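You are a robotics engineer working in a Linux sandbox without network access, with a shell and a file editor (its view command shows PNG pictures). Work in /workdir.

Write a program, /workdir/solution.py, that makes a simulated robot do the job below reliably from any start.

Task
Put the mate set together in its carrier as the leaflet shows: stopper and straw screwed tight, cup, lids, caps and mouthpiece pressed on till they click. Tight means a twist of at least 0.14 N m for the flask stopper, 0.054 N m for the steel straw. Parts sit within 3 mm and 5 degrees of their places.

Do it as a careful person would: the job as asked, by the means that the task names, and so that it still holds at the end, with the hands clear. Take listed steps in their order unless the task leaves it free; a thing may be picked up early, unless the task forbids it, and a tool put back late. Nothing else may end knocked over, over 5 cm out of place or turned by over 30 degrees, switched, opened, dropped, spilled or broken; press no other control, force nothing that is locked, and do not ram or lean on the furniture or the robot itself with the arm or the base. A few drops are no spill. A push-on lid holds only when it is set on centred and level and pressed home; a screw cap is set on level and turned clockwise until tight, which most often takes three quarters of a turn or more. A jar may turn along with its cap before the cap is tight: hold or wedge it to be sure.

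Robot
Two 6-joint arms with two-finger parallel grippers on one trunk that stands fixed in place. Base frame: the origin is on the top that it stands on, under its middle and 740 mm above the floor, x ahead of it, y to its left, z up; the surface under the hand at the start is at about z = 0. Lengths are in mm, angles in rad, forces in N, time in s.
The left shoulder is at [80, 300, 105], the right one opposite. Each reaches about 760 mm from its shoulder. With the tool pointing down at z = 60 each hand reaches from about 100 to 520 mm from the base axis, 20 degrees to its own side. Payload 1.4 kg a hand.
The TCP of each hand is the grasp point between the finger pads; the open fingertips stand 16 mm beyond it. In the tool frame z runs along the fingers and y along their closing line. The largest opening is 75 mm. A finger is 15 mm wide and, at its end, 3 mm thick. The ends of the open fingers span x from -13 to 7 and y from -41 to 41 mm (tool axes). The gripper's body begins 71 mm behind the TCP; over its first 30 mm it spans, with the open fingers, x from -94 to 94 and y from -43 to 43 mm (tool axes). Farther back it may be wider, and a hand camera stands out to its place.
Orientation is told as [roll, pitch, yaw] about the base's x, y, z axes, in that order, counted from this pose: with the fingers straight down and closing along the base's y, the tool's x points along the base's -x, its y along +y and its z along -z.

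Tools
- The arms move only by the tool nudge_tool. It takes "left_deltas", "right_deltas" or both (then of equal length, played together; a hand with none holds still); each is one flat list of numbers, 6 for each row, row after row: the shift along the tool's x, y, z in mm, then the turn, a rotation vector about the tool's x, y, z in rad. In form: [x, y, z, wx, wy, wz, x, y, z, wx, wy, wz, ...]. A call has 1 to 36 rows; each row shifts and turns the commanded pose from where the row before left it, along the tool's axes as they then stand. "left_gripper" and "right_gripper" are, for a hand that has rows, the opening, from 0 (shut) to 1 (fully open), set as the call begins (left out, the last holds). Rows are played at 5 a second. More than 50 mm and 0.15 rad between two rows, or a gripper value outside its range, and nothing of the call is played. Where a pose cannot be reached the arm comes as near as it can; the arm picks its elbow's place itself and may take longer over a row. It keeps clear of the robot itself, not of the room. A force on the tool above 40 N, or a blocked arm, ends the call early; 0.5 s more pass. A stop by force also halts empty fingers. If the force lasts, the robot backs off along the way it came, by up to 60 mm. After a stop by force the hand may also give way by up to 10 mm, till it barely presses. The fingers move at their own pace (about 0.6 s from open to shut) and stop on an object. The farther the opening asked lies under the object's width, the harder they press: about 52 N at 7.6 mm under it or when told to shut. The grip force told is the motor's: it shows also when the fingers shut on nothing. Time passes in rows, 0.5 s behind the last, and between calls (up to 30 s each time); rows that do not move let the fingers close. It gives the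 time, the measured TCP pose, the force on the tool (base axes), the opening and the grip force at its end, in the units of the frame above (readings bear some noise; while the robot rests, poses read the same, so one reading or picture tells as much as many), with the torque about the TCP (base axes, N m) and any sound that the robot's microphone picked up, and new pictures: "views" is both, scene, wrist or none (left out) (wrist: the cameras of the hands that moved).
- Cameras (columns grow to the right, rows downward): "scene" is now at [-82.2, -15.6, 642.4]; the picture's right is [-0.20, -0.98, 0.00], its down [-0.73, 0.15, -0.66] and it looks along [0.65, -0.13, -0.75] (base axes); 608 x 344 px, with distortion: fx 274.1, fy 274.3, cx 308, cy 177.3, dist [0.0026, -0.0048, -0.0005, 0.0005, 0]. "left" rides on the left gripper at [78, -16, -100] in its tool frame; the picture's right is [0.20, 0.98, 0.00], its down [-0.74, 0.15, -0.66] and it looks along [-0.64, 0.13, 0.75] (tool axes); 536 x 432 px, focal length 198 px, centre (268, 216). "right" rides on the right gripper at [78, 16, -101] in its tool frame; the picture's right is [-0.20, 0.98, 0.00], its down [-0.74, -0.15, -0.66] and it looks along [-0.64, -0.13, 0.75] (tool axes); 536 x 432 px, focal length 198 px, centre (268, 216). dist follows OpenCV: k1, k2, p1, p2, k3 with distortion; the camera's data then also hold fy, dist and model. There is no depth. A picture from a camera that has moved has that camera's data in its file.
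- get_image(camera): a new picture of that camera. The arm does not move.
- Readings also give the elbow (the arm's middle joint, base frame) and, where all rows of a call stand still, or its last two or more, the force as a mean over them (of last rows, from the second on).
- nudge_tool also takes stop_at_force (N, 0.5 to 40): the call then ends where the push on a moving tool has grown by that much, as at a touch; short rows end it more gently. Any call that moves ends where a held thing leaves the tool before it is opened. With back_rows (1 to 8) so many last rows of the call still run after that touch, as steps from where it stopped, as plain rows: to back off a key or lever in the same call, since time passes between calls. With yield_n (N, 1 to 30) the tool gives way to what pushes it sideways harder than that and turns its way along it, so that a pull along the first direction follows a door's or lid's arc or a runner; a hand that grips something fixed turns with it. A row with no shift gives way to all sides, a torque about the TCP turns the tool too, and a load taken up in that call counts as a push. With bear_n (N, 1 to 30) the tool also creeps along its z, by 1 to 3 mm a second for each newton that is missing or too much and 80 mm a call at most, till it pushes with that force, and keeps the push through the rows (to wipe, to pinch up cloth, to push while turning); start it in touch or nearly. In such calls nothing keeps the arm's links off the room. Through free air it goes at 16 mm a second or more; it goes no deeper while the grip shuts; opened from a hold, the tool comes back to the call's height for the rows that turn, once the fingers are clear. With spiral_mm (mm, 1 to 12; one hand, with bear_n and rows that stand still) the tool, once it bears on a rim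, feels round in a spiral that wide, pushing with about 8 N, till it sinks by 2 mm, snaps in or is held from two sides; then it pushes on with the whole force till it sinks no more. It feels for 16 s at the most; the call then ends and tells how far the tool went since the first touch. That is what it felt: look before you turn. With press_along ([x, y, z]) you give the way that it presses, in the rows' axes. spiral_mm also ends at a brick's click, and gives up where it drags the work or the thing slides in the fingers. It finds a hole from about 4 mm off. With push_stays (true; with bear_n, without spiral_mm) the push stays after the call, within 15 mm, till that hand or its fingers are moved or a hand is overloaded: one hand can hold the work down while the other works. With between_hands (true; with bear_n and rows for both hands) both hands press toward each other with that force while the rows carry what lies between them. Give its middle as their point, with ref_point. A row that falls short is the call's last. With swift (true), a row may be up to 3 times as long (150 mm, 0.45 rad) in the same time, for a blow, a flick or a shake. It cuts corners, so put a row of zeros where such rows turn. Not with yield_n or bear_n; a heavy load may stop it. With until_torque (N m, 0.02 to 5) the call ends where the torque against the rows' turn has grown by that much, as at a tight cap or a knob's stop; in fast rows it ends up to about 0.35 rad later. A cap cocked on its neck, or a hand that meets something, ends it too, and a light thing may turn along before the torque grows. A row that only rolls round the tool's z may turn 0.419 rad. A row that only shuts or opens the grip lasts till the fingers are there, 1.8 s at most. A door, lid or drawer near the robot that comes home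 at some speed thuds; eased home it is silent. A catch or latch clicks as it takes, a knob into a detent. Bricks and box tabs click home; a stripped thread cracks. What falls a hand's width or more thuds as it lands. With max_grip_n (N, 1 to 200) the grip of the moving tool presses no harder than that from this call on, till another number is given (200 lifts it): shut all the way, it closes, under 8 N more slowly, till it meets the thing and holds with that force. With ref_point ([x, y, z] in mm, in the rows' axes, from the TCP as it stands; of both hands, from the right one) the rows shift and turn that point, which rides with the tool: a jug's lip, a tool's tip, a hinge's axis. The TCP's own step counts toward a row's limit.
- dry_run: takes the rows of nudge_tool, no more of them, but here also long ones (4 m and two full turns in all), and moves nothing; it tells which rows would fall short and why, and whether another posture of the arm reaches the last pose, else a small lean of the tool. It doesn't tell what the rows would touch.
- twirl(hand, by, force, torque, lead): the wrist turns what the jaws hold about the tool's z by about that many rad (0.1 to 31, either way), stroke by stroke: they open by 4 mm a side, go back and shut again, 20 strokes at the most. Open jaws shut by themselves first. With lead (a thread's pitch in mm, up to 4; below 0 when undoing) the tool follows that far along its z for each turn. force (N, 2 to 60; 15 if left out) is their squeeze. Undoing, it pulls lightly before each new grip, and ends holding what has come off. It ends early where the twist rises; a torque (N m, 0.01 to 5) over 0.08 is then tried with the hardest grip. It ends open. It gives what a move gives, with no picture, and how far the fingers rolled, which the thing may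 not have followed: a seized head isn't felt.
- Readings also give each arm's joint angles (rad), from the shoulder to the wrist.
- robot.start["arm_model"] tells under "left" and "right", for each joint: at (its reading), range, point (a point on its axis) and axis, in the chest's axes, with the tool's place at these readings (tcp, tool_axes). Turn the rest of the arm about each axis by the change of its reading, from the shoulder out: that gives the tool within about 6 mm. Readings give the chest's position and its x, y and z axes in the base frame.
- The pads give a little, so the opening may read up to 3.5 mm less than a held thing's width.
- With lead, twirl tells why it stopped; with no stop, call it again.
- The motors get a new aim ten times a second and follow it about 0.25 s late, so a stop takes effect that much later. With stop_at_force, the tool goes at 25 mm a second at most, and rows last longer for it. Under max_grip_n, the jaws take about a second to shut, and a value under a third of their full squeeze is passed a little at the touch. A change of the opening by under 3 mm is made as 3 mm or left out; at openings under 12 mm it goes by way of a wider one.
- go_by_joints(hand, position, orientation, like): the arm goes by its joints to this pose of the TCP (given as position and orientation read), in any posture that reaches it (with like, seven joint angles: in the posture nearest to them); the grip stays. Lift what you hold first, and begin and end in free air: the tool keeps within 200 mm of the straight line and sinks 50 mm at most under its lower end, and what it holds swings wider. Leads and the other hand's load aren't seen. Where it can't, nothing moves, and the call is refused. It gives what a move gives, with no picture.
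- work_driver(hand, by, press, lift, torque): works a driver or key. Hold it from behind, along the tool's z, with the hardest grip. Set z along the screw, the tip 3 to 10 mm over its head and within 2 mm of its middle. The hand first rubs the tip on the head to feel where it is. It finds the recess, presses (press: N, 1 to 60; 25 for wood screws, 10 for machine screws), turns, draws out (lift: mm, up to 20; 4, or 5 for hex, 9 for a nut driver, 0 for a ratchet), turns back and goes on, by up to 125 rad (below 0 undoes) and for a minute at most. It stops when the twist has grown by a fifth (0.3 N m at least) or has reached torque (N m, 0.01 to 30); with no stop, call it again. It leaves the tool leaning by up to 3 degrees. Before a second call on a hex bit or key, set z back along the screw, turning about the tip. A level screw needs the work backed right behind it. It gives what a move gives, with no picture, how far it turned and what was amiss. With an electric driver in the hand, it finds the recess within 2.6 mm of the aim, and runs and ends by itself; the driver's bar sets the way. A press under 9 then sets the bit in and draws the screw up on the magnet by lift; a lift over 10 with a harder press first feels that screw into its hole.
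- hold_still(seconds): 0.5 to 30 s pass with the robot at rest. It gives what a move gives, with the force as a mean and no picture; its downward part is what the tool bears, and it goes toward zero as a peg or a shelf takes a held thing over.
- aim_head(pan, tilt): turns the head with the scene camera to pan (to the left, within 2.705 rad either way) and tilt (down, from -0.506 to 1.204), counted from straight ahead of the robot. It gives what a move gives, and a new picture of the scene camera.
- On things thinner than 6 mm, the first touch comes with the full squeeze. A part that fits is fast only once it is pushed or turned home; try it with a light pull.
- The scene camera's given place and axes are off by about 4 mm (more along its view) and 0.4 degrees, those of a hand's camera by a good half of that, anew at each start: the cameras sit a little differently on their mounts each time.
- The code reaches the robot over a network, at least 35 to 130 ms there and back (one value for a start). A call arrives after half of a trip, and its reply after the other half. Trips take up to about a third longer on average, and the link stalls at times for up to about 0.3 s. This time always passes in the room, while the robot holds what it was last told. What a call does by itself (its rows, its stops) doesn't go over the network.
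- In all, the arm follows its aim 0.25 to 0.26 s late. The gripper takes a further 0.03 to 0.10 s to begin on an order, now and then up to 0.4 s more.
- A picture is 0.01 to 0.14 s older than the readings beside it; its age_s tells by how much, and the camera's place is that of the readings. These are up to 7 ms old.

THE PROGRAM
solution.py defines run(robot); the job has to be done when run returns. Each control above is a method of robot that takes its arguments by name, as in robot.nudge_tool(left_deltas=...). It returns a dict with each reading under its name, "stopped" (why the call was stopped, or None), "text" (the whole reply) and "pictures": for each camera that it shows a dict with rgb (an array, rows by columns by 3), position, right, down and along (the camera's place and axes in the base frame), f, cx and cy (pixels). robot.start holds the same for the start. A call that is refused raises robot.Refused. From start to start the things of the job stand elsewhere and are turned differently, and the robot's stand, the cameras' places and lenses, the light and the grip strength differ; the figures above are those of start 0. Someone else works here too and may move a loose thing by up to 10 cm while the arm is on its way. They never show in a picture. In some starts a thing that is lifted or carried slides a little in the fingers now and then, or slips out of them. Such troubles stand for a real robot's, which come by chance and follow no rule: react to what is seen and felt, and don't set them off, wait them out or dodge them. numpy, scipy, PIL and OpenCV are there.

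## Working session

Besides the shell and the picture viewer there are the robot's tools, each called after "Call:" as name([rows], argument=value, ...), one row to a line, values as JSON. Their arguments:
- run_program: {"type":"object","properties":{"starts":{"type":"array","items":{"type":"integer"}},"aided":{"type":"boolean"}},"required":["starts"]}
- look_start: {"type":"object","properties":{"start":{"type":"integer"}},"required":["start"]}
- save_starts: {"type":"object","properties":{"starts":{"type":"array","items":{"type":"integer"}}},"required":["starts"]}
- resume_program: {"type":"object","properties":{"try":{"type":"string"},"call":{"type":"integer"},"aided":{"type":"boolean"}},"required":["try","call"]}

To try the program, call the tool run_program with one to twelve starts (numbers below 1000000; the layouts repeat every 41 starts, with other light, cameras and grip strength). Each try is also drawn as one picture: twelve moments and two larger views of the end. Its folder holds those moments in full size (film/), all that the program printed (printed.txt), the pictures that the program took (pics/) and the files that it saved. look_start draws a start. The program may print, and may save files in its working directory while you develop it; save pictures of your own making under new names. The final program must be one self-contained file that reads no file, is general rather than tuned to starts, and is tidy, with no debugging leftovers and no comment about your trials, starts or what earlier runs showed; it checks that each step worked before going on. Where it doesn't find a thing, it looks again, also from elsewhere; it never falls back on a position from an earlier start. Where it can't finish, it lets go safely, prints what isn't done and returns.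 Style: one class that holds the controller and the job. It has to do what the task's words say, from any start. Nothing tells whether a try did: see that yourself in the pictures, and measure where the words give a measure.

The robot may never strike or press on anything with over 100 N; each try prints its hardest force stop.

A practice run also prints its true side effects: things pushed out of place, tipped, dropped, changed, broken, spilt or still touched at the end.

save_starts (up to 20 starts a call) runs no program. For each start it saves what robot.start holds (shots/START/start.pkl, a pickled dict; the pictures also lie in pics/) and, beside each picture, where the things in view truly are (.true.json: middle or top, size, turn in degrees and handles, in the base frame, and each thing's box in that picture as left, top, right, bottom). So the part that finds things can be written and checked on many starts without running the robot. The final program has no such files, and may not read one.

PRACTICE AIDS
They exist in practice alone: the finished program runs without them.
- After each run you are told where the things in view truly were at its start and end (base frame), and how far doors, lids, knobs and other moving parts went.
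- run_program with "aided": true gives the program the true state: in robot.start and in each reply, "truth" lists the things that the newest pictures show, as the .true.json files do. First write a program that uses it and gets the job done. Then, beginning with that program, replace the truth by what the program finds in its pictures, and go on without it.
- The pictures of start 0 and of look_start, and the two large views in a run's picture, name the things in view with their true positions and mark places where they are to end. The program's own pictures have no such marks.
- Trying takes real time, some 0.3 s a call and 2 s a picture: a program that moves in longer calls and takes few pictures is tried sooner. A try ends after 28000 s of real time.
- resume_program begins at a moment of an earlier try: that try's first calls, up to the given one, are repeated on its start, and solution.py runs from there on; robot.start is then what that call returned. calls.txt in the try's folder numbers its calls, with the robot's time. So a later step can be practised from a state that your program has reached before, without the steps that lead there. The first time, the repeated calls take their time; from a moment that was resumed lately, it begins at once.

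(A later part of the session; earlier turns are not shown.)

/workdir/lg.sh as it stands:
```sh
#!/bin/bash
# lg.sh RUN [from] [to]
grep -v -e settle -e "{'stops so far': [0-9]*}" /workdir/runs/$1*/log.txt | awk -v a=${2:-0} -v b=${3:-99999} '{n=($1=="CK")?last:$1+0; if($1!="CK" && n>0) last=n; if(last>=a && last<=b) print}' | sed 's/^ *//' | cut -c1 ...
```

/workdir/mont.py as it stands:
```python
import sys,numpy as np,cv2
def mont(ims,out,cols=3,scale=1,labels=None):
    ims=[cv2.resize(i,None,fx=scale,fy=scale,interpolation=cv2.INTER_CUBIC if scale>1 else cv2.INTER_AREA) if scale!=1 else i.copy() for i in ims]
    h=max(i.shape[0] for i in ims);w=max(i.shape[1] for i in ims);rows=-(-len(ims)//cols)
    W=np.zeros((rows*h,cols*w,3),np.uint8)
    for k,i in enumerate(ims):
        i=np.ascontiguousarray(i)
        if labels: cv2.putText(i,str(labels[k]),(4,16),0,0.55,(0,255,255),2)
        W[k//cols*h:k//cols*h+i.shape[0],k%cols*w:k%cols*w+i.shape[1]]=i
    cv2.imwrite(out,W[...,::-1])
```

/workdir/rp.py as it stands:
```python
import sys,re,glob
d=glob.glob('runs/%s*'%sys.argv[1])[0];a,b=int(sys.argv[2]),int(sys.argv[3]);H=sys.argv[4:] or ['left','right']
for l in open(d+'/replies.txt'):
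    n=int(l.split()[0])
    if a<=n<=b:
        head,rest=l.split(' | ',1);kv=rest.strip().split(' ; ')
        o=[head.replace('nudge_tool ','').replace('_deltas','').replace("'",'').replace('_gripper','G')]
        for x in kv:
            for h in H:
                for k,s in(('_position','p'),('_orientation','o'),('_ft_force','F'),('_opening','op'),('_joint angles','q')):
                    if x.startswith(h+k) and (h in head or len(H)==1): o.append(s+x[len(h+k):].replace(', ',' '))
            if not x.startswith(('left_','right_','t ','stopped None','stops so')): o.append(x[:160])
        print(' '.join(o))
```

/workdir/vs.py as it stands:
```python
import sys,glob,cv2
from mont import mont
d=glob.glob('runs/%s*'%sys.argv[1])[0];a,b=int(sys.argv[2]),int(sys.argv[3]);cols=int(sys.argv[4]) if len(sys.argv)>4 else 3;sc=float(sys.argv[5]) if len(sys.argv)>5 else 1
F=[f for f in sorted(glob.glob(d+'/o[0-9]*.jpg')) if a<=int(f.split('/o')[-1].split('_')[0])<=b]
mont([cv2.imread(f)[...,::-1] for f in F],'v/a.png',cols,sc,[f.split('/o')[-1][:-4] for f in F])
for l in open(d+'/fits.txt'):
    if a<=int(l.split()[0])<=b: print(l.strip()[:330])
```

View /workdir/v/a.png

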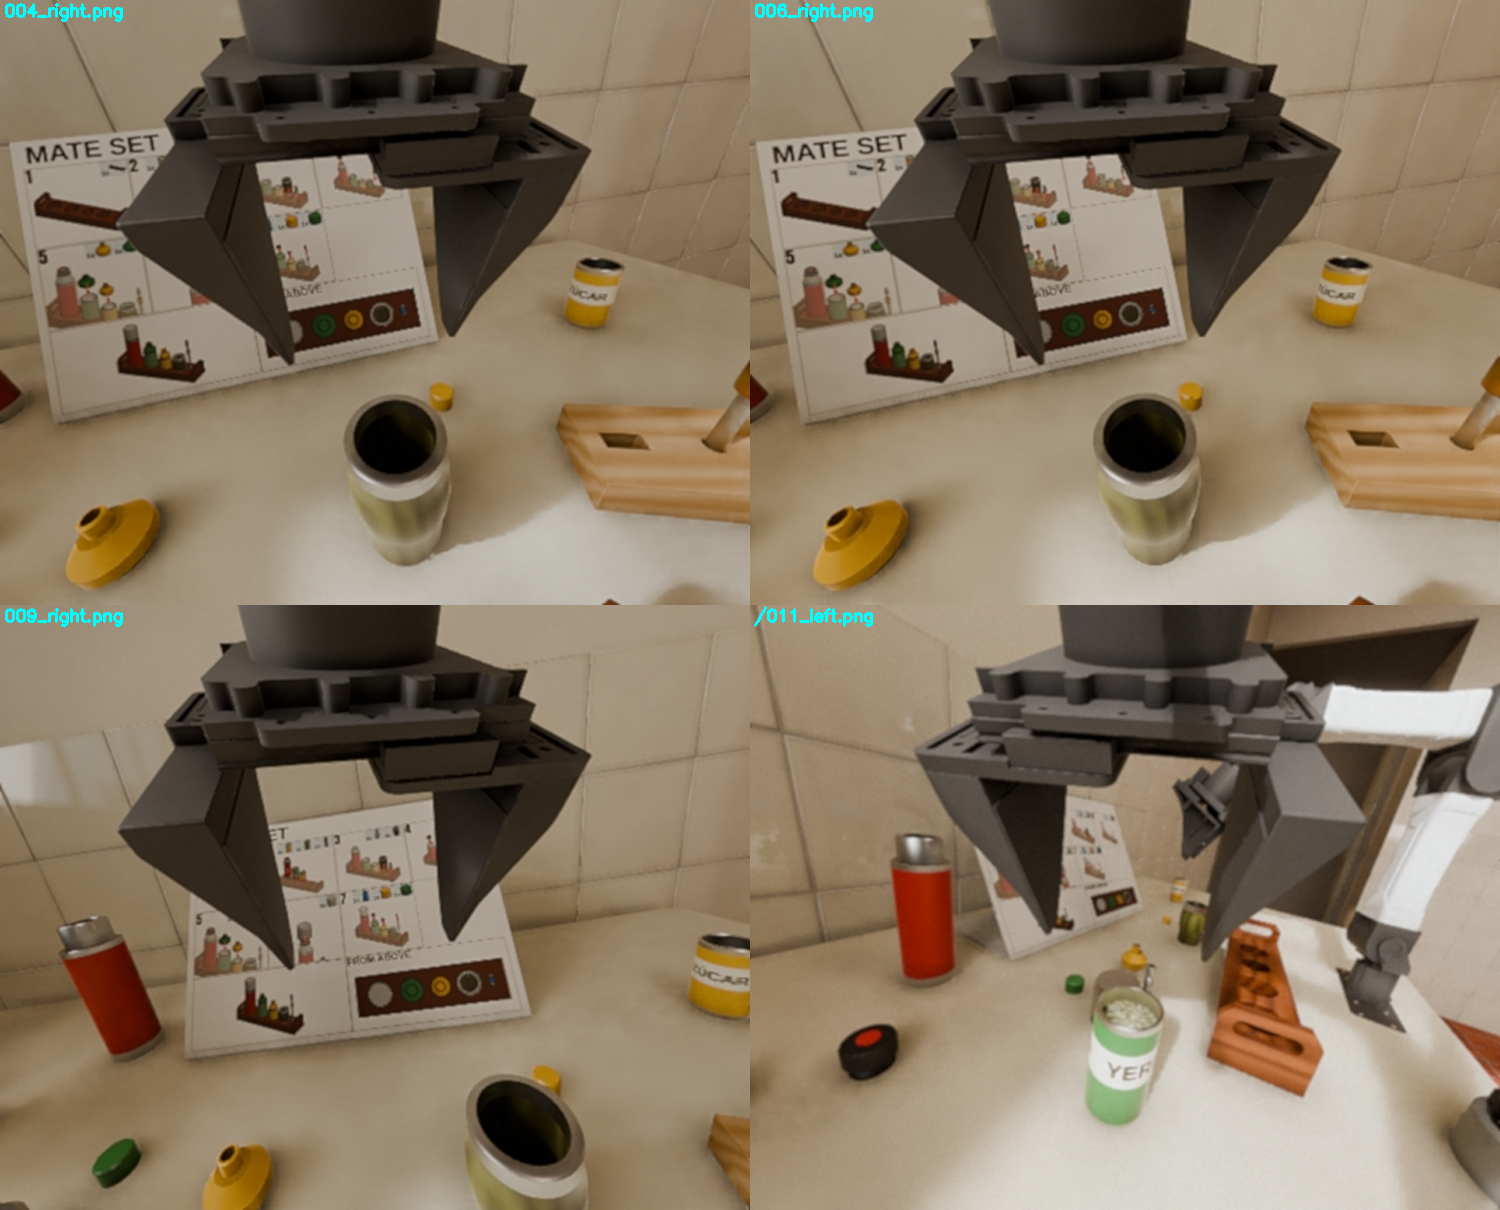

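```bash
cd /workdir && W=150 ./lg.sh 023_start3 | grep -v -e ' plan ' -e '^CK' | head -120
```

```text
survey 
25 ASSEMBLE sugar tin
37 picked F[-4. -0. -2.] T[ 0.01 -0.03  0.  ] op 43.2 g 21 sugar tin yaw -83 z 40 tilt 0 xy [605.0, -330.0]
62 sugar tin lined up 2 cams off [-0.8 -0.2 25.1] lean 0.1 true [-0.  1.] dz 26.0 tilt 0
65 sugar tin delivered F[1. 1. 3.] T[-0.11  0.02 -0.02] op 43.2 g 21 off [ 0.1 -1.6  0.6] lean 0.7 true [-0. -1.] dz 0.0 tilt 0
70 sugar tin DONE off [ 0.4 -1.3 -0.8] lean 0.8 true [-0. -1.] dz 0.0 tilt 0
70 ASSEMBLE yerba tin
84 picked F[-2.  1. -2.] T[-0.02  0.03 -0.04] op 53.4 g 25 yerba tin yaw 151 z 43 tilt 0 xy [474.0, 186.0]
99 yerba tin lined up 2 cams off [-0.5 -0.1 26.1] lean 0.1 true [ 0. -1.] dz 26.0 tilt 0
102 yerba tin delivered F[0. 0. 1.] T[-0.03  0.06 -0.03] op 53.4 g 26 off [-1.  -0.5  0.6] lean 0.3 true [ 0. -1.] dz 0.0 tilt 0
107 yerba tin DONE off [-1.4 -0.  -0.2] lean 0.1 true [0. 0.] dz 0.0 tilt 0
107 ASSEMBLE flask
121 picked F[-2.  0. -4.] T[-0.03 -0.04 -0.05] op 57.1 g 53 flask yaw -143 z 70 tilt 2 xy [369.0, 181.0]
134 flask lined up 2 cams off [ 0.1  0.4 27.1] lean 0.0 true [ 1. -2.] dz 27.0 tilt 0
137 flask delivered F[1. 0. 1.] T[ 0.09  0.15 -0.01] op 57.1 g 53 off [ 0.1 -1.1 -0.3] lean 0.2 true [ 0. -1.] dz 0.0 tilt 0
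142 flask DONE off [-0.8 -1.3 -1.1] lean 0.6 true [ 0. -1.] dz 0.0 tilt 0
142 ASSEMBLE filter
157 picked F[-1. -1. -1.] T[-0.01 -0.06  0.  ] op 13.3 g 20 filter yaw -169 z 29 tilt 1 xy [458.0, -189.0]
171 filter lined up 2 cams off [-0.3  0.2 25.8] lean 0.0 true [-0.  1.] dz 26.0 tilt 2
174 filter delivered F[-0.  0.  4.] T[-0.01 -0.02 -0.03] op 13.3 g 26 off [ 0.  -0.4  0.1] lean 0.5 true [-0. -0.] dz 0.0 tilt 2
179 filter DONE off [-0.2 -0.5 -0.4] lean 0.8 true [-1. -0.] dz 0.0 tilt 0
179 ASSEMBLE mate cup
194 picked F[ 0.  1. -2.] T[ 0.04 -0.01  0.01] op 55.4 g 25 mate cup yaw -97 z 43 tilt 1 xy [353.0, -89.0]
207 mate cup lined up 2 cams off [ 0.4  0.  25.7] lean 0.2 true [-0. -0.] dz 26.0 tilt 0
210 mate cup delivered F[-1. -2.  1.] T[ 0.07  0.03 -0.02] op 54.4 g 26 off [ 0.2 -0.4  0.6] lean 0.3 true [-0. -1.] dz 0.0 tilt 0
215 mate cup DONE off [ 0.2 -0.6  0. ] lean 0.8 true [-0. -1.] dz 0.0 tilt 0
215 ASSEMBLE straw
230 picked F[ 0. -1. -1.] T[ 0.   -0.01  0.05] op 13.9 g 31 straw yaw -67 z 82 tilt 0 xy [359.0, -218.0]
248 straw lined up 2 cams off [ 0.1 -0.1 11.8] lean 0.4 true [0. 0.] dz 11.8 tilt 0
265 straw lined up 2 cams off [ 0.3 -0.1 11.4] lean 0.4 true [0. 0.] dz 10.8 tilt 1
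266 straw delivered F[0. 1. 4.] T[-0.09  0.04  0.  ] op 13.9 g 31 off [-0.1  0.3  3.3] lean 0.3 true [ 1. -1.] dz 2.8 tilt 1
267 stroke 1.1 push 3 F[-1. -1.  4.] T[0.01 0.06 0.03] op 13.9 g 32 z 145.6
274 !! {'right hand out of reach, approached as far as the arm can': 'row 12 (row 12: joint 4 at its end (1 is at the shoulder); short by 2.0 mm and 0
274 SETBACK straw : the right hand was stopped on its way |  | missed set()
275 ASSEMBLE straw
276 !! {'right hand out of reach, approached as far as the arm can': 'row 10 (row 10: joint 4 at its end (1 is at the shoulder); short by 2.0 mm and 0
276 SETBACK straw : the right hand was stopped on its way |  | missed set()
277 ASSEMBLE straw
280 !! {'right hand out of reach, approached as far as the arm can': 'row 1 (row 1: joint 4 at its end (1 is at the shoulder); short by 4.0 mm and 0.0
281 !! {'right hand out of reach, approached as far as the arm can': 'row 1 (row 1: joint 4 at its end (1 is at the shoulder); short by 4.0 mm and 0.1
283 !! {'right hand out of reach, approached as far as the arm can': 'row 1 (row 1: joint 4 at its end (1 is at the shoulder); short by 5.0 mm and 0.1
284 !! {'right hand out of reach, approached as far as the arm can': 'row 1 (row 1: joint 4 at its end (1 is at the shoulder); short by 4.0 mm and 0.1
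286 stroke 2.0 push 0 F[ 0.  1. -0.] T[ 0.01 -0.02  0.03] op 23.8 g 0 z 144.1
289 stroke 2.0 push 3 F[0. 2. 4.] T[ 0.12  0.08 -0.01] op 13.9 g 32 z 145.5
294 stroke 2.0 push 3 F[0. 2. 5.] T[0.14 0.08 0.07] op 13.9 g 29 z 145.8
300 stroke 2.0 push 3 F[-1.  2.  3.] T[0.09 0.14 0.04] op 13.9 g 29 z 144.8
305 stroke 2.0 push 3 F[-1.  3.  5.] T[0.21 0.11 0.01] op 13.9 g 30 z 144.9
310 stroke 2.0 push 3 F[-0.  3.  6.] T[0.12 0.1  0.03] op 13.9 g 31 z 144.5
316 stroke 2.0 push 3 F[0. 3. 3.] T[0.16 0.14 0.  ] op 13.9 g 30 z 144.2
321 stroke 2.0 push 3 F[-0.  2.  4.] T[0.15 0.13 0.03] op 13.9 g 30 z 144.5
326 stroke 2.0 push 3 F[0. 2. 5.] T[0.18 0.13 0.02] op 13.9 g 30 z 144.0
332 stroke 2.0 push 3 F[-0.  3.  4.] T[0.18 0.17 0.13] op 13.9 g 30 z 144.0
337 stroke 2.0 push 3 F[-0.  2.  3.] T[0.16 0.12 0.16] op 13.9 g 30 z 142.4
340 !! {'right hand out of reach, approached as far as the arm can': 'row 2 (row 2: joint 4 at its end (1 is at the shoulder); short by 9.0 mm and 0.0
341 straw DONE off [ 0.4  0.2 -0.1] lean 0.3 true [0. 0.] dz -0.2 tilt 0
341 ASSEMBLE stopper
354 picked F[-0.  0. -2.] T[ 0.01 -0.04 -0.01] op 37.1 g 26 stopper yaw -109 z 24 tilt 1 xy [466.0, -137.0]
375 stopper lined up 1 cams off [-0.  -0.3 16.4] lean 0.1 true [0. 1.] dz 14.3 tilt 0
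376 stopper delivered F[-3. -5. -4.] T[ 0.02 -0.09  0.  ] op 37.1 g 26 off [ 1.7 -2.6 11. ] lean 0.1 true [1. 0.] dz 8.3 tilt 0
377 stroke 0.4 push 3 F[-0. -2.  0.] T[-0.01 -0.04  0.07] op 37.1 g 26 z 227.8
399 stroke 1.6 push 0 F[-1.  0. -1.] T[ 0.03 -0.02  0.  ] op 47.3 g 0 z 224.9
402 stroke 1.6 push 3 F[-2. -3. -0.] T[-0.02 -0.1   0.03] op 37.1 g 26 z 223.2
407 stroke 1.6 push 3 F[-2. -2.  1.] T[0.06 0.   0.04] op 37.1 g 26 z 223.1
413 stroke 1.6 push 3 F[-0. -1.  1.] T[-0.05 -0.1   0.05] op 36.7 g 26 z 221.6
418 stroke 1.6 push 3 F[-1. -2. -1.] T[-0.05 -0.13  0.04] op 36.4 g 25 z 221.5
423 stroke 1.6 push 3 F[-2. -1. -0.] T[-0.06 -0.15  0.05] op 36.4 g 25 z 220.0
429 stroke 1.6 push 3 F[-1. -0. -1.] T[-0.05 -0.19  0.02] op 36.4 g 24 z 220.9
434 stroke 1.6 push 3 F[-1. -0.  1.] T[ 0.06 -0.05  0.04] op 36.7 g 26 z 219.7
439 stroke 1.6 push 3 F[-1. -2.  1.] T[ 0.02 -0.01  0.04] op 36.7 g 25 z 219.7
445 stroke 1.6 push 3 F[-2. -1.  0.] T[ 0.   -0.04  0.05] op 36.7 g 26 z 219.1
450 stroke 1.6 push 3 F[-2. -1.  1.] T[-0.04  0.    0.02] op 37.1 g 26 z 219.4
455 stroke 1.6 push 3 F[-1. -2. -0.] T[-0.05  0.01  0.02] op 37.1 g 26 z 217.7
461 stroke 1.6 push 3 F[-2. -2.  2.] T[ 0.1  -0.08  0.57] op 36.7 g 24 z 217.5
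466 !! {'stopped': 'stopped in row 13 (left hand): the held thing left the tool; the commanded pose is now the measured one', 'stopped in row 13 (left
468 SETBACK stopper : the left hand was stopped in a turn |  | missed set()
471 ASSEMBLE stopper
489 stroke 1.6 push 0 F[-1. -0. -2.] T[0.04 0.01 0.03] op 46.9 g 0 z 214.2
492 !! {'stopped': 'stopped in row 20 (left hand): the held thing left the tool; the commanded pose is now the measured one', 'stopped in row 20 (left
494 SETBACK stopper : the left hand was stopped in a turn |  | missed set()
497 ASSEMBLE stopper
515 stroke 1.6 push 0 F[-1.  0. -1.] T[-0.04 -0.04  0.01] op 46.9 g 0 z 216.4
518 stroke 1.6 push 3 F[-2. -1. -0.] T[-0.02 -0.02  0.58] op 36.7 g 26 z 215.0
523 stroke 1.6 push 3 F[-2. -1.  1.] T[ 0.06 -0.02  0.54] op 36.7 g 25 z 214.8
529 stopper DONE off [-0.1 -0.2 -0. ] lean 0.4 true [0. 0.] dz -0.7 tilt 0
529 ASSEMBLE yellow lid
544 picked F[-2.  0. -1.] T[ 0.01 -0.03 -0.01] op 43.2 g 37 yellow lid yaw -58 z 47 tilt 0 xy [546.0, -506.0]
553 yellow lid lined up 2 cams off [ 0.1 -0.5 13.2] lean 0.3 true [0. 0.] dz 12.6 tilt 1
555 yellow lid delivered F[-2. -0.  1.] T[ 0.01 -0.04 -0.04] op 43.2 g 37 off [ 0.6 -0.7  1.7] lean 0.1 true [0. 0.] dz 0.6 tilt 0
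559 !! {'heard': 'snap'}
564 yellow lid DONE off [ 1.5 -0.8  0.5] lean 0.6 true [0. 0.] dz -0.4 tilt 0
564 ASSEMBLE green lid
580 picked F[-2. -1. -1.] T[-0.01 -0.03 -0.05] op 53.0 g 38 green lid yaw 98 z 42 tilt 0 xy [546.0, 365.0]
587 green lid lined up 2 cams off [-0.2  0.  13. ] lean 0.3 true [0. 0.] dz 12.7 tilt 0
589 green lid delivered F[-0.  1.  0.] T[-0.02 -0.01 -0.03] op 53.0 g 37 off [-0.2 -0.3  1.7] lean 0.2 true [0. 0.] dz 0.7 tilt 0
593 !! {'heard': 'snap'}
598 green lid DONE off [0.  0.3 0.3] lean 0.6 true [0. 0.] dz -0.3 tilt 0
598 ASSEMBLE steel cup
611 picked F[-0.  0. -1.] T[ 0.02 -0.05  0.  ] op 56.4 g 37 steel cup yaw 161 z 33 tilt 1 xy [370.0, 414.0]
621 steel cup lined up 2 cams off [-0.1  0.  52.9] lean 0.1 true [0. 0.] dz 53.2 tilt 0
640 steel cup lined up 2 cams off [ 0.3  0.4 49.9] lean 0.4 true [1. 0.] dz 49.2 tilt 0
651 steel cup lined up 2 cams off [ 0.2 -0.5 53.1] lean 0.1 true [ 1. -1.] dz 52.2 tilt 0
660 steel cup lined up 2 cams off [ 0.3  0.  52.3] lean 0.3 true [ 1. -1.] dz 52.2 tilt 0
664 SETBACK steel cup : the steel cup does not go into its place |  | missed {'steel cup', 'stopper'}
670 steel cup lined up 1 cams off [   6.7  326.4 -162.6] lean 0.8 true [149. 289.] dz -167.8 tilt 1
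675 steel cup lined up 1 cams off [   7.3  325.1 -163.2] lean 0.6 true [150. 287.] dz -168.8 tilt 1
680 steel cup lined up 1 cams off [   7.1  325.7 -162.5] lean 0.7 true [150. 288.] dz -167.8 tilt 1
685 steel cup lined up 1 cams off [   7.   324.8 -163.6] lean 0.7 true [150. 287.] dz -168.8 tilt 2
Traceback (most recent call last):
File "/workdir/job.py", line 1706, in run
self.assemble(name)
~~~~~~~~~~~~~^^^^^^
File "/workdir/dv.py", line 56, in assemble
try: super().assemble(name)
~~~~~~~~~~~~~~~~^^^^^^
File "/workdir/job.py", line 1677, in assemble
{"loose": self.set_down, "push": self.press, "screw": self.start_thread}[part.fit if leg.goal is part else "loose"](name, leg)
~~~~~~~~~~~~~~~~~~~~~~~~~~~~~~~~~~~~~~~~~~~~~~~~~~~~~~~~~~~~~~~~~~~~~~~~~~~~~~~~~~~~~~~~~~~~~~~~~~~~~~~~~~~~~~~~~~~^^^^^^^^^^^
File "/workdir/job.py", line 1569, in press
cameras = self.deliver(name, leg)
File "/workdir/dv.py", line 67, in deliver
```

```bash
cd /workdir && W=190 ./lg.sh 023_start0 150 | grep -v -e '^CK' | head -14; echo; W=190 ./lg.sh 023_start1 150 | grep -v -e '^CK' | head -14; python rp.py 023_start2 303 311
```

```text
172 filter lined up 2 cams off [ 0.7 -0.4 26.1] lean 0.1 true [ 1. -1.] dz 25.0 tilt 2
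179 filter lined up 2 cams off [-0.3 -0.2 28.2] lean 0.4 true [-0.  0.] dz 28.0 tilt 1
192 filter lined up 2 cams off [-0.1 -0.1 25.4] lean 0.4 true [-0.  0.] dz 25.0 tilt 2
209 filter lined up 2 cams off [ 0.1  0.1 25.4] lean 0.2 true [1. 0.] dz 25.0 tilt 2
211 SETBACK filter : the filter does not go into its place |  | missed set()
Traceback (most recent call last):
File "/workdir/job.py", line 1706, in run
self.assemble(name)
~~~~~~~~~~~~~^^^^^^
File "/workdir/dv.py", line 56, in assemble
try: super().assemble(name)
~~~~~~~~~~~~~~~~^^^^^^
File "/workdir/job.py", line 1677, in assemble
{"loose": self.set_down, "push": self.press, "screw": self.start_thread}[part.fit if leg.goal is part else "loose"](name, leg)

165 filter lined up 2 cams off [ 0.3  0.2 26.3] lean 0.3 true [ 1. -0.] dz 28.0 tilt 1
185 filter lined up 2 cams off [ 0.4 -0.1 27.4] lean 0.2 true [0. 1.] dz 27.0 tilt 1
188 filter delivered F[ 0. -0.  2.] T[-0.02 -0.04  0.02] op 13.0 g 24 off [-0.2  0.1  0.1] lean 0.2 true [ 0. -0.] dz 0.0 tilt 1
193 filter DONE off [ 0.1  1.1 -0.7] lean 0.7 true [ 1. -0.] dz 0.0 tilt 0
193 ASSEMBLE mate cup
194 plan right merit 12.5 [ 584.27 -321.9    66.06   -0.44    0.5 ] [198.17 -47.63  80.12   0.47   0.5 ] carrier 0.2s
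198 SETBACK mate cup : the mate cup is not where it was | mate cup:74 | missed {'mate cup'}
199 ASSEMBLE mate cup
Traceback (most recent call last):
File "/workdir/dv.py", line 82, in go
try: (f or Dev.run)(J)
~~~~~~~~~~~~~~^^^
File "/workdir/job.py", line 1706, in run
self.assemble(name)
303 {right: 8} p [333.9 -55.8 141.8] o [0.497 -1.524 0.246] F [-7.8 -3.0 1.5] op 74.9 q [0.709 -0.339 0.0 2.829 -0.878 1.534 0.021]
304 {right: 8} p [340.4 -60.1 141.3] o [0.626 -1.518 0.089] F [-9.2 -3.2 1.1] op 74.9 q [0.693 -0.325 0.0 2.822 -0.881 1.548 0.03]
305 {right: 6} stopped stopped in row 6 (right hand): the arm was blocked (hand on the other arm); the commanded pose is now the measured one p [370.2 -29.1 140.7] o [1.192 -1.541 -0.442] F [0.2 -1.1 1.0] op 74.9 q [0.691 -0.089 0.0 2.7 -1.03 1.511 0.026] stopped in row 6 (right hand) the arm was blocked (hand on the other arm); the commanded pose is now the measured one
306 {max_grip_n: 45, rightG: 0.0, right: 2} p [372.2 -31.7 140.3] o [0.789 -1.555 -0.051] F [-0.9 -0.9 -1.0] op 57.8 q [0.689 -0.091 0.0 2.7 -1.028 1.522 0.01]
307 {leftG: 0.632, left: 20} p [430.2 13.6 251.5] o [0.249 -0.723 -1.625] F [-4.3 1.4 -3.8] op 47.5 q [0.564 0.412 0.0 0.929 1.171 1.115 -0.817]
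308 {left: 17} p [430.1 17.7 249.0] o [0.146 -0.962 0.02] F [-1.1 3.5 -2.0] op 47.5 q [0.869 0.421 0.0 1.011 1.1 2.377 0.696]
309 {max_grip_n: 28, leftG: 0.0, left: 6} p [429.7 17.9 249.2] o [0.155 -0.962 0.021] F [0.1 1.2 0.7] op 0.0 q [0.873 0.429 0.0 0.993 1.119 2.386 0.709]
310 {rightG: 1.0, right: 2} p [374.9 -35.1 138.3] o [0.964 -1.534 -0.255] F [0.0 -1.8 0.0] op 74.9 q [0.688 -0.091 0.0 2.7 -1.018 1.548 0.03]
311 {right: 6} p [350.5 -77.6 128.5] o [0.445 -1.468 0.169] F [1.2 1.7 -0.4] op 74.9 q [0.672 -0.321 0.0 2.826 -0.841 1.625 0.049]
```

```bash
cd /workdir && sed -n 250,254p runs/023_start2/calls.txt | cut -c1-400; ls runs/023_start2 | grep -v -e '^o[0-9]' | head -30; grep -n "^25[2-4] " runs/023_start2/replies.txt | cut -c1-100; W=150 ./lg.sh 023_start0 140 215 | head -5;  python rp.py 023_start0 172 174 right;  python rp.py 023_start0 209 212 right
```

```text
250 606.0 s nudge_tool
251 614.9 s nudge_tool
252 618.6 s nudge_tool
253 620.2 s nudge_tool
254 621.4 s nudge_tool
calls.txt
ck_1014.pkl
ck_1041.pkl
ck_108.pkl
ck_1115.pkl
ck_1195.pkl
ck_1197.pkl
ck_147.pkl
ck_183.pkl
ck_222.pkl
ck_253.pkl
ck_255.pkl
ck_257.pkl
ck_313.pkl
ck_335.pkl
ck_358.pkl
ck_360.pkl
ck_362.pkl
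ck_39.pkl
ck_431.pkl
ck_525.pkl
ck_562.pkl
ck_672.pkl
ck_68.pkl
ck_720.pkl
ck_816.pkl
ck_921.pkl
film
film.png
fits.txt
252:252 nudge_tool {'left_gripper': 0.4053333333333333, 'left_deltas': 19} | stopped None ; t 618.6 
253:253 nudge_tool {'left_deltas': 5} | stopped None ; t 620.2 ; left_position [329.4, 225.0, 253.5]
254:254 nudge_tool {'left_gripper': 0.4053333333333333, 'left_deltas': 6} | stopped None ; t 621.4 ;
148 picked F[-3. -1. -1.] T[ 0.   -0.03 -0.03] op 13.1 g 24 filter yaw 33 z 32 tilt 1 xy [366.0, -11.0]
172 filter lined up 2 cams off [ 0.7 -0.4 26.1] lean 0.1 true [ 1. -1.] dz 25.0 tilt 2
179 filter lined up 2 cams off [-0.3 -0.2 28.2] lean 0.4 true [-0.  0.] dz 28.0 tilt 1
192 filter lined up 2 cams off [-0.1 -0.1 25.4] lean 0.4 true [-0.  0.] dz 25.0 tilt 2
209 filter lined up 2 cams off [ 0.1  0.1 25.4] lean 0.2 true [1. 0.] dz 25.0 tilt 2
172 {views: wrist, right: 1, left: 1} p [260.0 -291.6 93.6] o [-0.043 -0.269 0.005] F [-0.7 0.6 0.6] op 12.8 q [0.079 -0.356 0.0 2.229 1.005 1.634 0.07]
173 {right: 4} p [259.5 -291.2 92.0] o [-0.044 -0.281 0.009] F [-3.4 -0.7 7.3] op 12.8 q [0.082 -0.37 0.0 2.246 0.99 1.635 0.072]
174 {right: 4} p [260.0 -291.3 99.6] o [-0.045 -0.264 0.007] F [-0.2 0.7 -1.4] op 12.8 q [0.08 -0.353 0.0 2.203 1.033 1.635 0.072]
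209 {views: wrist, right: 1, left: 1} p [259.4 -290.6 93.2] o [-0.049 -0.291 0.012] F [0.3 0.0 1.5] op 12.8 q [0.091 -0.38 0.0 2.248 0.988 1.642 0.075]
210 {right: 4} p [260.5 -290.7 91.7] o [-0.047 -0.3 0.012] F [-0.3 -0.3 9.3] op 12.8 q [0.089 -0.386 0.0 2.258 0.974 1.641 0.073]
211 {right: 4} p [259.5 -290.9 98.8] o [-0.051 -0.286 0.012] F [-2.6 1.5 -1.5] op 12.8 q [0.089 -0.375 0.0 2.222 1.014 1.642 0.073]
212 {left: 6} p [259.5 -290.8 98.8] o [-0.049 -0.285 0.014] F [-0.6 0.3 -1.1] op 12.8 q [0.089 -0.375 0.0 2.222 1.014 1.641 0.073]
```

```bash
cd /workdir && grep -n "filter" runs/023_start0/fits.txt | sed -E 's/^[0-9]+:([0-9]+ [a-z]+).*(filter:[^ ]*).*/\1 \2/' | tr '\n' ';'; echo; python vs.py 023_start0 139 160 4 0.75 >/dev/null
```

```text
26 scene filter:75/0.72/0.8;41 right filter:46/0.59/2.5;46 right filter:34/0.41/0.4!;51 right filter:56/0.28/0.8!;59 right filter:55/0.35/1.0!;60 scene filter:71/0.65/1.1;63 left filter:78/0.42/0.7!;65 left filter:79/0.46/0.5!;68 left filter:39/0.29/1.5!;71 left filter:78/0.39/0.7!;74 left filter:74/0.51/1.2!;74 right filter:74/0.62/0.9;79 left filter:73/0.57/1.0;79 right filter:74/0.59/0.5;87 left filter:73/0.50/0.7!;87 right filter:74/0.66/0.7;88 scene filter:71/0.59/0.2;104 left filter:74/0.52/0.4!;104 right filter:48/0.51/0.7!;109 left filter:75/0.48/0.3!;109 right filter:49/0.66/0.8;114 left filter:75/0.52/0.4!;114 right filter:49/0.61/0.9;119 left filter:75/0.54/0.4;119 right filter:49/0.61/1.1;124 left filter:75/0.53/0.2;124 right filter:49/0.62/0.9;132 left filter:74/0.53/0.5;132 right filter:49/0.61/1.4;138 right filter:75/0.61/2.0;141 right filter:75/0.54/1.1;145 right filter:77/0.58/0.5;148 right filter:55/0.52/1.5!;152 right filter:53/0.55/1.2;152 left filter:33/0.75/1.9;157 right filter:54/0.61/0.7;157 left filter:33/0.56/0.8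;162 right filter:54/0.60/0.4;162 left filter:33/0.62/0.3;167 right filter:55/0.62/0.4;167 left filter:33/0.66/0.3;172 right filter:55/0.60/0.4;172 left filter:33/0.53/0.8!;176 right filter:53/0.60/0.2;176 left filter:31/0.77/1.1;179 right filter:52/0.57/0.2;179 left filter:31/0.78/0.8;183 right filter:52/0.56/0.3;183 left filter:32/0.49/3.6!;188 right filter:52/0.53/0.5!;188 left filter:35/0.67/2.0;192 right filter:54/0.55/1.0;192 left filter:35/0.55/1.2!;196 right filter:52/0.57/0.7;196 left filter:31/0.75/0.8;201 right filter:52/0.53/0.4!;201 left filter:31/0.79/1.1;206 right filter:52/0.52/0.8!;206 left filter:30/0.82/0.4;209 right filter:53/0.55/0.8;209 left filter:30/0.80/0.4;
```

View /workdir/v/a.png

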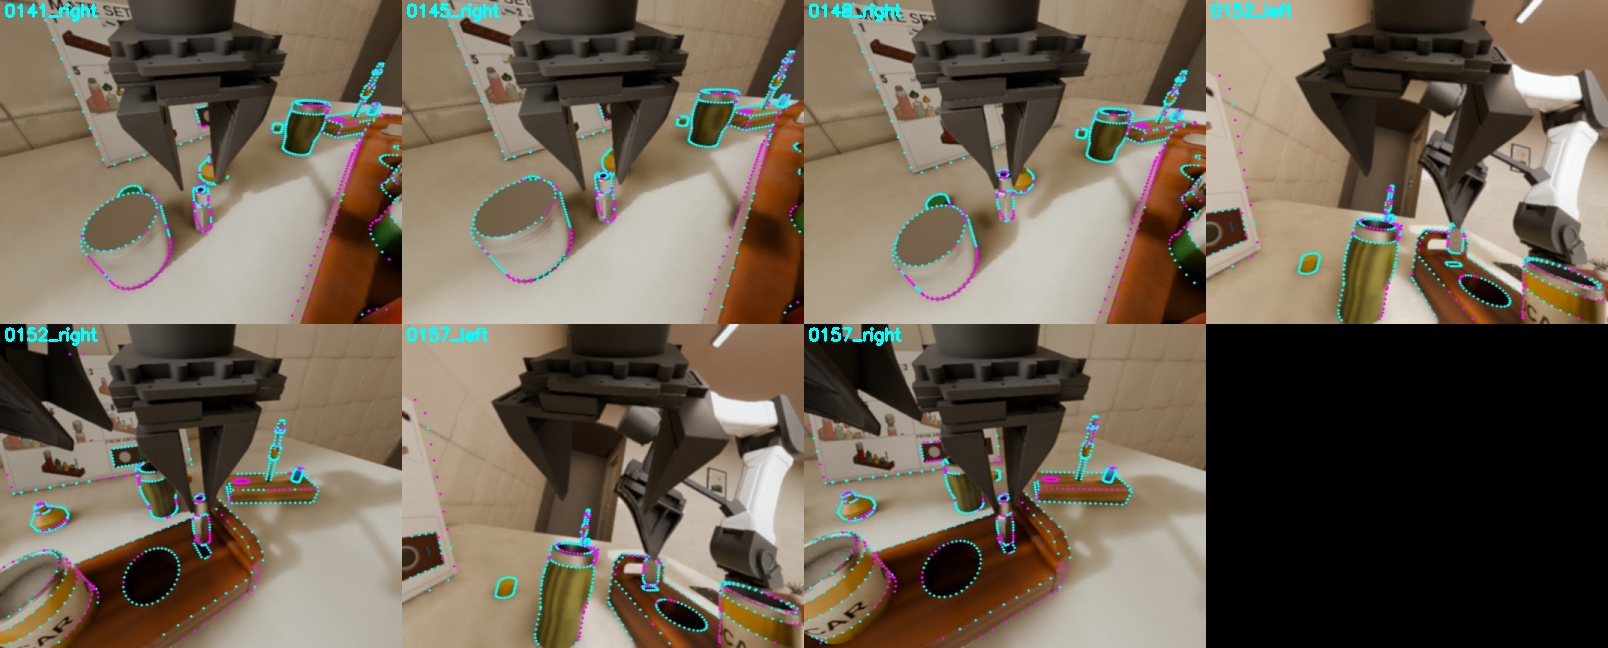

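```bash
cd /workdir && df -h . | tail -1; du -sh runs; ls runs/023_start0/pics | sed -n '60,70p'; python - <<'EOF'
import cv2,glob,numpy as np
from mont import mont
d='runs/023_start0/'
ims=[]
for n,c,x,y in((141,'right',270,275),(145,'right',270,262),(148,'right',268,260),(152,'left',335,320),(152,'right',268,260),(176,'left',0,0),(201,'left',0,0)):
    o=cv2.imread(d+'o%04d_%s.jpg'%(n,c))
    p=cv2.imread(d+'pics/%03d_%s.png'%(n,c))[::-1,::-1]
    if x==0: ims.append(p[...,::-1].copy());continue
    ims.append(cv2.resize(p[y-54:y+54,x-67:x+67,::-1],(536,432),interpolation=cv2.INTER_CUBIC))
mont(ims,'v/a.png',4,0.75,['']*len(ims))
EOF
```

```text
/dev/vda        252G  2.5G   79G   4% /
863M	runs
084_left.png
087_left.json
087_left.png
091_left.json
091_left.png
095_left.json
095_left.png
095_right.json
095_right.png
101_left.json
101_left.png[ WARN:0@0.022] global loadsave.cpp:275 findDecoder imread_('runs/023_start0/pics/145_right.png'): can't open/read file: check file path/integrity
Traceback (most recent call last):
  File "<stdin>", line 7, in <module>
TypeError: 'NoneType' object is not subscriptable
```

View /workdir/v/a.png

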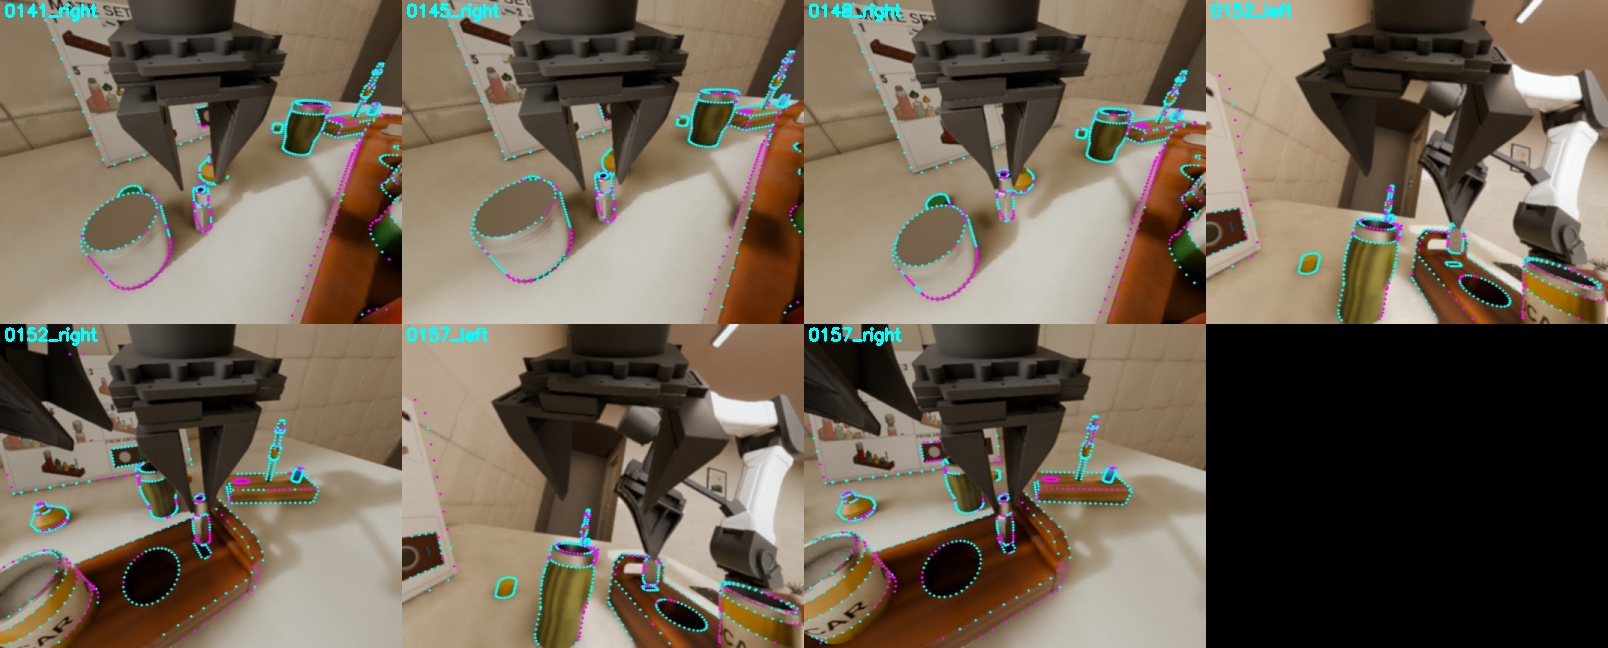

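```bash
cd /workdir && python rp.py 023_start2 598 611 left | cut -c1-110; echo; python rp.py 023_start2 709 717 left | cut -c1-110; echo;  python rp.py 023_start3 465 468 left | sed 's/q \[.*\]//' | cut -c1-330; grep "^466 " runs/023_start3/replies.txt | cut -c1-1200
```

```text
598 {views: wrist, left: 1, right: 1} p [365.6 36.0 144.3] o [-0.019 -0.548 -1.306] F [1.3 -0.2 0.1] op 52.1 q
599 {left: 5} p [365.7 36.2 135.8] o [-0.012 -0.552 -1.309] F [3.3 -1.6 2.9] op 52.1 q [0.632 0.234 0.0 1.553 
600 {left: 2} p [365.7 36.2 135.7] o [-0.012 -0.552 -1.309] F [1.4 -0.6 3.0] op 52.1 q [0.632 0.234 0.0 1.555 
601 {left: 3} p [365.5 36.4 135.0] o [-0.009 -0.548 -1.309] F [0.2 -0.8 5.0] op 52.1 q [0.634 0.232 0.0 1.559 
602 {left: 4} p [365.6 37.3 134.0] o [-0.003 -0.543 -1.309] F [0.4 0.0 6.1] op 52.1 q [0.634 0.232 0.0 1.562 0
603 {left: 4} p [365.3 38.6 133.1] o [0.004 -0.545 -1.316] F [0.9 -1.6 11.4] op 52.1 q [0.634 0.225 0.0 1.574 
604 {left: 4} p [363.9 39.3 132.0] o [0.002 -0.536 -1.316] F [-0.3 -1.0 15.4] op 52.1 q [0.635 0.227 0.0 1.576
605 {left: 4} p [363.4 39.3 130.6] o [0.0 -0.525 -1.316] F [-2.6 0.8 16.5] op 52.1 q [0.639 0.232 0.0 1.571 0.
606 {left: 4} p [362.5 40.8 127.4] o [-0.005 -0.515 -1.313] F [-1.8 0.5 19.4] op 52.1 q [0.639 0.237 0.0 1.574
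607 {left: 4} p [362.4 41.1 123.9] o [-0.007 -0.504 -1.312] F [-0.6 -1.4 22.3] op 52.1 q [0.641 0.244 0.0 1.57
608 {left: 4} p [361.8 41.0 122.6] o [-0.007 -0.499 -1.314] F [-4.1 0.5 25.8] op 52.1 q [0.642 0.248 0.0 1.576
609 {left: 17} p [364.9 35.8 135.8] o [0.001 -0.55 -1.314] F [0.9 -0.4 -0.5] op 52.1 q [0.637 0.227 0.0 1.564 
610 {left: 4} p [365.1 36.7 154.2] o [0.001 -0.55 -1.313] F [-2.1 1.3 -1.4] op 52.1 q [0.635 0.229 0.0 1.489 0
611 {left: 2} p [366.9 38.5 151.4] o [-0.005 -0.548 -1.309] F [-0.5 -0.3 -1.3] op 52.1 q [0.627 0.236 0.0 1.48

709 {views: wrist, left: 1, right: 1} p [366.6 36.5 143.2] o [-0.012 -0.555 -1.302] F [1.4 -1.1 0.5] op 52.1 q
710 {left: 5} p [367.0 35.8 135.4] o [-0.009 -0.559 -1.304] F [-0.6 0.1 0.4] op 52.1 q [0.63 0.232 0.0 1.56 0.
711 {left: 2} p [366.9 35.8 135.4] o [-0.009 -0.559 -1.304] F [-0.6 0.7 1.6] op 52.1 q [0.63 0.232 0.0 1.562 0
712 {left: 3} p [367.0 36.3 134.9] o [-0.005 -0.557 -1.306] F [0.7 -1.2 5.7] op 52.1 q [0.628 0.23 0.0 1.566 0
713 {left: 4} p [366.7 37.0 134.1] o [-0.005 -0.554 -1.304] F [0.8 0.0 8.8] op 52.1 q [0.63 0.23 0.0 1.567 0.8
714 {left: 4} p [366.3 36.8 132.6] o [-0.007 -0.548 -1.304] F [-0.2 0.5 10.6] op 52.1 q [0.632 0.232 0.0 1.569
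715 {left: 4} p [365.0 38.1 131.0] o [-0.006 -0.541 -1.304] F [-0.1 -0.1 14.0] op 52.5 q [0.634 0.23 0.0 1.576
716 {left: 10} p [366.0 35.1 134.4] o [-0.002 -0.555 -1.309] F [2.6 -1.7 0.5] op 52.5 q [0.635 0.229 0.0 1.567
717 {left: 2} p [367.4 36.6 134.2] o [-0.002 -0.555 -1.306] F [-0.3 -1.3 4.0] op 52.5 q [0.63 0.229 0.0 1.569 

465 {max_grip_n: 28, leftG: 0.0, left: 6} p [226.2 131.4 219.0] o [-0.009 -0.679 0.012] F [0.6 -0.8 0.0] op 36.7 
466 {left: 20} stopped stopped in row 13 (left hand): the held thing left the tool; the commanded pose is now the measured one p [227.2 114.8 226.5] o [-0.061 -0.757 -1.208] F [0.0 -1.0 0.6] op 0.0  stopped in row 13 (left hand) the held thing left the tool; the commanded pose is now the measured one
467 {rightG: 1.0, right: 2} p [227.5 114.5 226.7] o [-0.06 -0.759 -1.21] F [0.1 -0.6 -0.2] op 0.0 
468 {right: 6} p [227.5 114.5 226.7] o [-0.06 -0.759 -1.21] F [0.4 -0.4 -0.3] op 0.0 
466 nudge_tool {'left_deltas': 20} | stopped stopped in row 13 (left hand): the held thing left the tool; the commanded pose is now the measured one ; t 1116.5 ; left_position [227.2, 114.8, 226.5] ; left_orientation [-0.061, -0.757, -1.208] ; left_ft_force [0.0, -1.0, 0.6] ; left_wrist_torque [-0.05, -0.02, -0.01] ; left_opening 0.0 ; left_gripper_force 40.9 ; left_joint angles [0.616, -0.457, 0.0, 1.881, 1.08, 1.122, -0.466] ; left_elbow [-19.0, 355.9, 342.0] ; right_position [227.8, 129.1, 149.0] ; right_orientation [-0.241, -1.346, 2.461] ; right_ft_force [-0.2, 0.4, 0.2] ; right_wrist_torque [0.07, 0.08, -0.09] ; right_opening 57.1 ; right_gripper_force 40.3 ; right_joint angles [0.871, 0.332, 0.0, 1.78, 0.239, 0.314, -0.81] ; right_elbow [128.1, -219.0, 355.0] ; stopped in row 13 (left hand) the held thing left the tool; the commanded pose is now the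 measured one
```

```bash
cd /workdir && python rp.py 023_start2 626 638 left | cut -c1-100; echo;  python rp.py 023_start2 646 657 left | cut -c1-100; python - <<'EOF'
import cv2,glob,numpy as np
from mont import mont
d='runs/023_start2/'
ims=[];L=[]
for n in(598,626,646,709):
  for c in('left','right'):
    o=cv2.imread(d+'o%04d_%s.jpg'%(n,c));ims.append(o[150:400,120:420,::-1]);L.append('%d'%n)
mont(ims,'v/a.png',4,1.3,L)
EOF
```

```text
626 {views: wrist, left: 1, right: 1} p [365.3 36.8 144.6] o [-0.015 -0.557 -1.305] F [1.9 -1.0 0.3]
627 {left: 5} p [365.0 37.2 135.9] o [-0.011 -0.558 -1.303] F [1.4 -0.1 1.3] op 52.1 q [0.628 0.223 
628 {left: 2} p [365.3 37.1 135.8] o [-0.01 -0.56 -1.304] F [2.4 -1.2 2.2] op 52.1 q [0.628 0.223 0.
629 {left: 3} p [365.6 37.8 135.0] o [0.0 -0.562 -1.309] F [0.9 -1.6 4.8] op 52.1 q [0.63 0.216 0.0 
630 {left: 4} p [365.8 38.0 133.9] o [0.0 -0.553 -1.311] F [-1.2 0.3 6.4] op 52.1 q [0.63 0.222 0.0 
631 {left: 4} p [365.5 38.9 133.2] o [0.002 -0.548 -1.31] F [-1.1 -0.5 11.1] op 52.1 q [0.63 0.223 0
632 {left: 4} p [364.3 39.9 131.9] o [0.002 -0.539 -1.313] F [-1.3 1.0 15.3] op 52.1 q [0.632 0.223 
633 {left: 4} p [363.9 40.6 130.9] o [0.004 -0.539 -1.314] F [-0.2 -0.3 18.9] op 52.1 q [0.634 0.22 
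634 {left: 4} p [363.1 41.4 127.7] o [-0.005 -0.526 -1.311] F [-2.1 0.6 19.5] op 52.1 q [0.634 0.229
635 {left: 4} p [362.4 41.7 123.9] o [-0.009 -0.515 -1.312] F [-0.5 -1.6 23.5] op 52.1 q [0.635 0.23
636 {left: 4} p [362.0 41.8 122.6] o [-0.003 -0.506 -1.316] F [-2.4 0.2 26.5] op 52.1 q [0.641 0.239
637 {left: 18} p [366.3 37.2 135.6] o [0.002 -0.559 -1.312] F [-4.0 2.2 -2.2] op 52.1 q [0.63 0.222 
638 {left: 4} p [365.7 37.7 154.7] o [0.0 -0.56 -1.312] F [-1.7 0.3 -1.0] op 52.1 q [0.63 0.222 0.0 

646 {views: wrist, left: 1, right: 1} p [366.3 38.4 146.0] o [-0.019 -0.56 -1.304] F [1.5 -1.0 1.8] 
647 {left: 6} p [365.5 38.1 135.9] o [-0.012 -0.565 -1.304] F [-0.5 -0.1 -0.7] op 52.1 q [0.623 0.22
648 {left: 2} p [365.7 38.3 135.9] o [-0.012 -0.565 -1.304] F [-0.4 1.3 1.3] op 52.1 q [0.623 0.22 0
649 {left: 3} p [367.1 39.1 135.2] o [-0.012 -0.56 -1.302] F [0.5 -0.8 3.9] op 52.1 q [0.62 0.225 0.
650 {left: 4} p [366.7 39.5 134.3] o [-0.009 -0.553 -1.304] F [-1.3 0.7 5.8] op 52.1 q [0.623 0.227 
651 {left: 4} p [366.1 39.8 133.5] o [-0.003 -0.55 -1.309] F [0.5 0.0 11.1] op 52.1 q [0.625 0.225 0
652 {left: 4} p [364.9 40.7 131.9] o [-0.005 -0.541 -1.311] F [-0.9 -1.0 14.7] op 52.1 q [0.627 0.22
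653 {left: 4} p [364.3 41.3 130.9] o [-0.004 -0.536 -1.312] F [-2.2 0.4 15.9] op 52.1 q [0.63 0.227 
654 {left: 4} p [363.0 42.5 128.1] o [-0.009 -0.529 -1.311] F [-1.9 -1.7 20.2] op 52.1 q [0.628 0.22
655 {left: 4} p [362.7 42.5 124.1] o [-0.012 -0.52 -1.311] F [0.7 -1.3 24.2] op 52.1 q [0.632 0.234 
656 {left: 4} p [362.3 42.6 123.1] o [-0.014 -0.515 -1.311] F [-1.4 -1.9 26.6] op 52.1 q [0.632 0.23
657 {left: 18} p [365.9 38.1 135.9] o [0.0 -0.56 -1.314] F [0.4 -0.7 -0.5] op 52.1 q [0.628 0.218 0.
```

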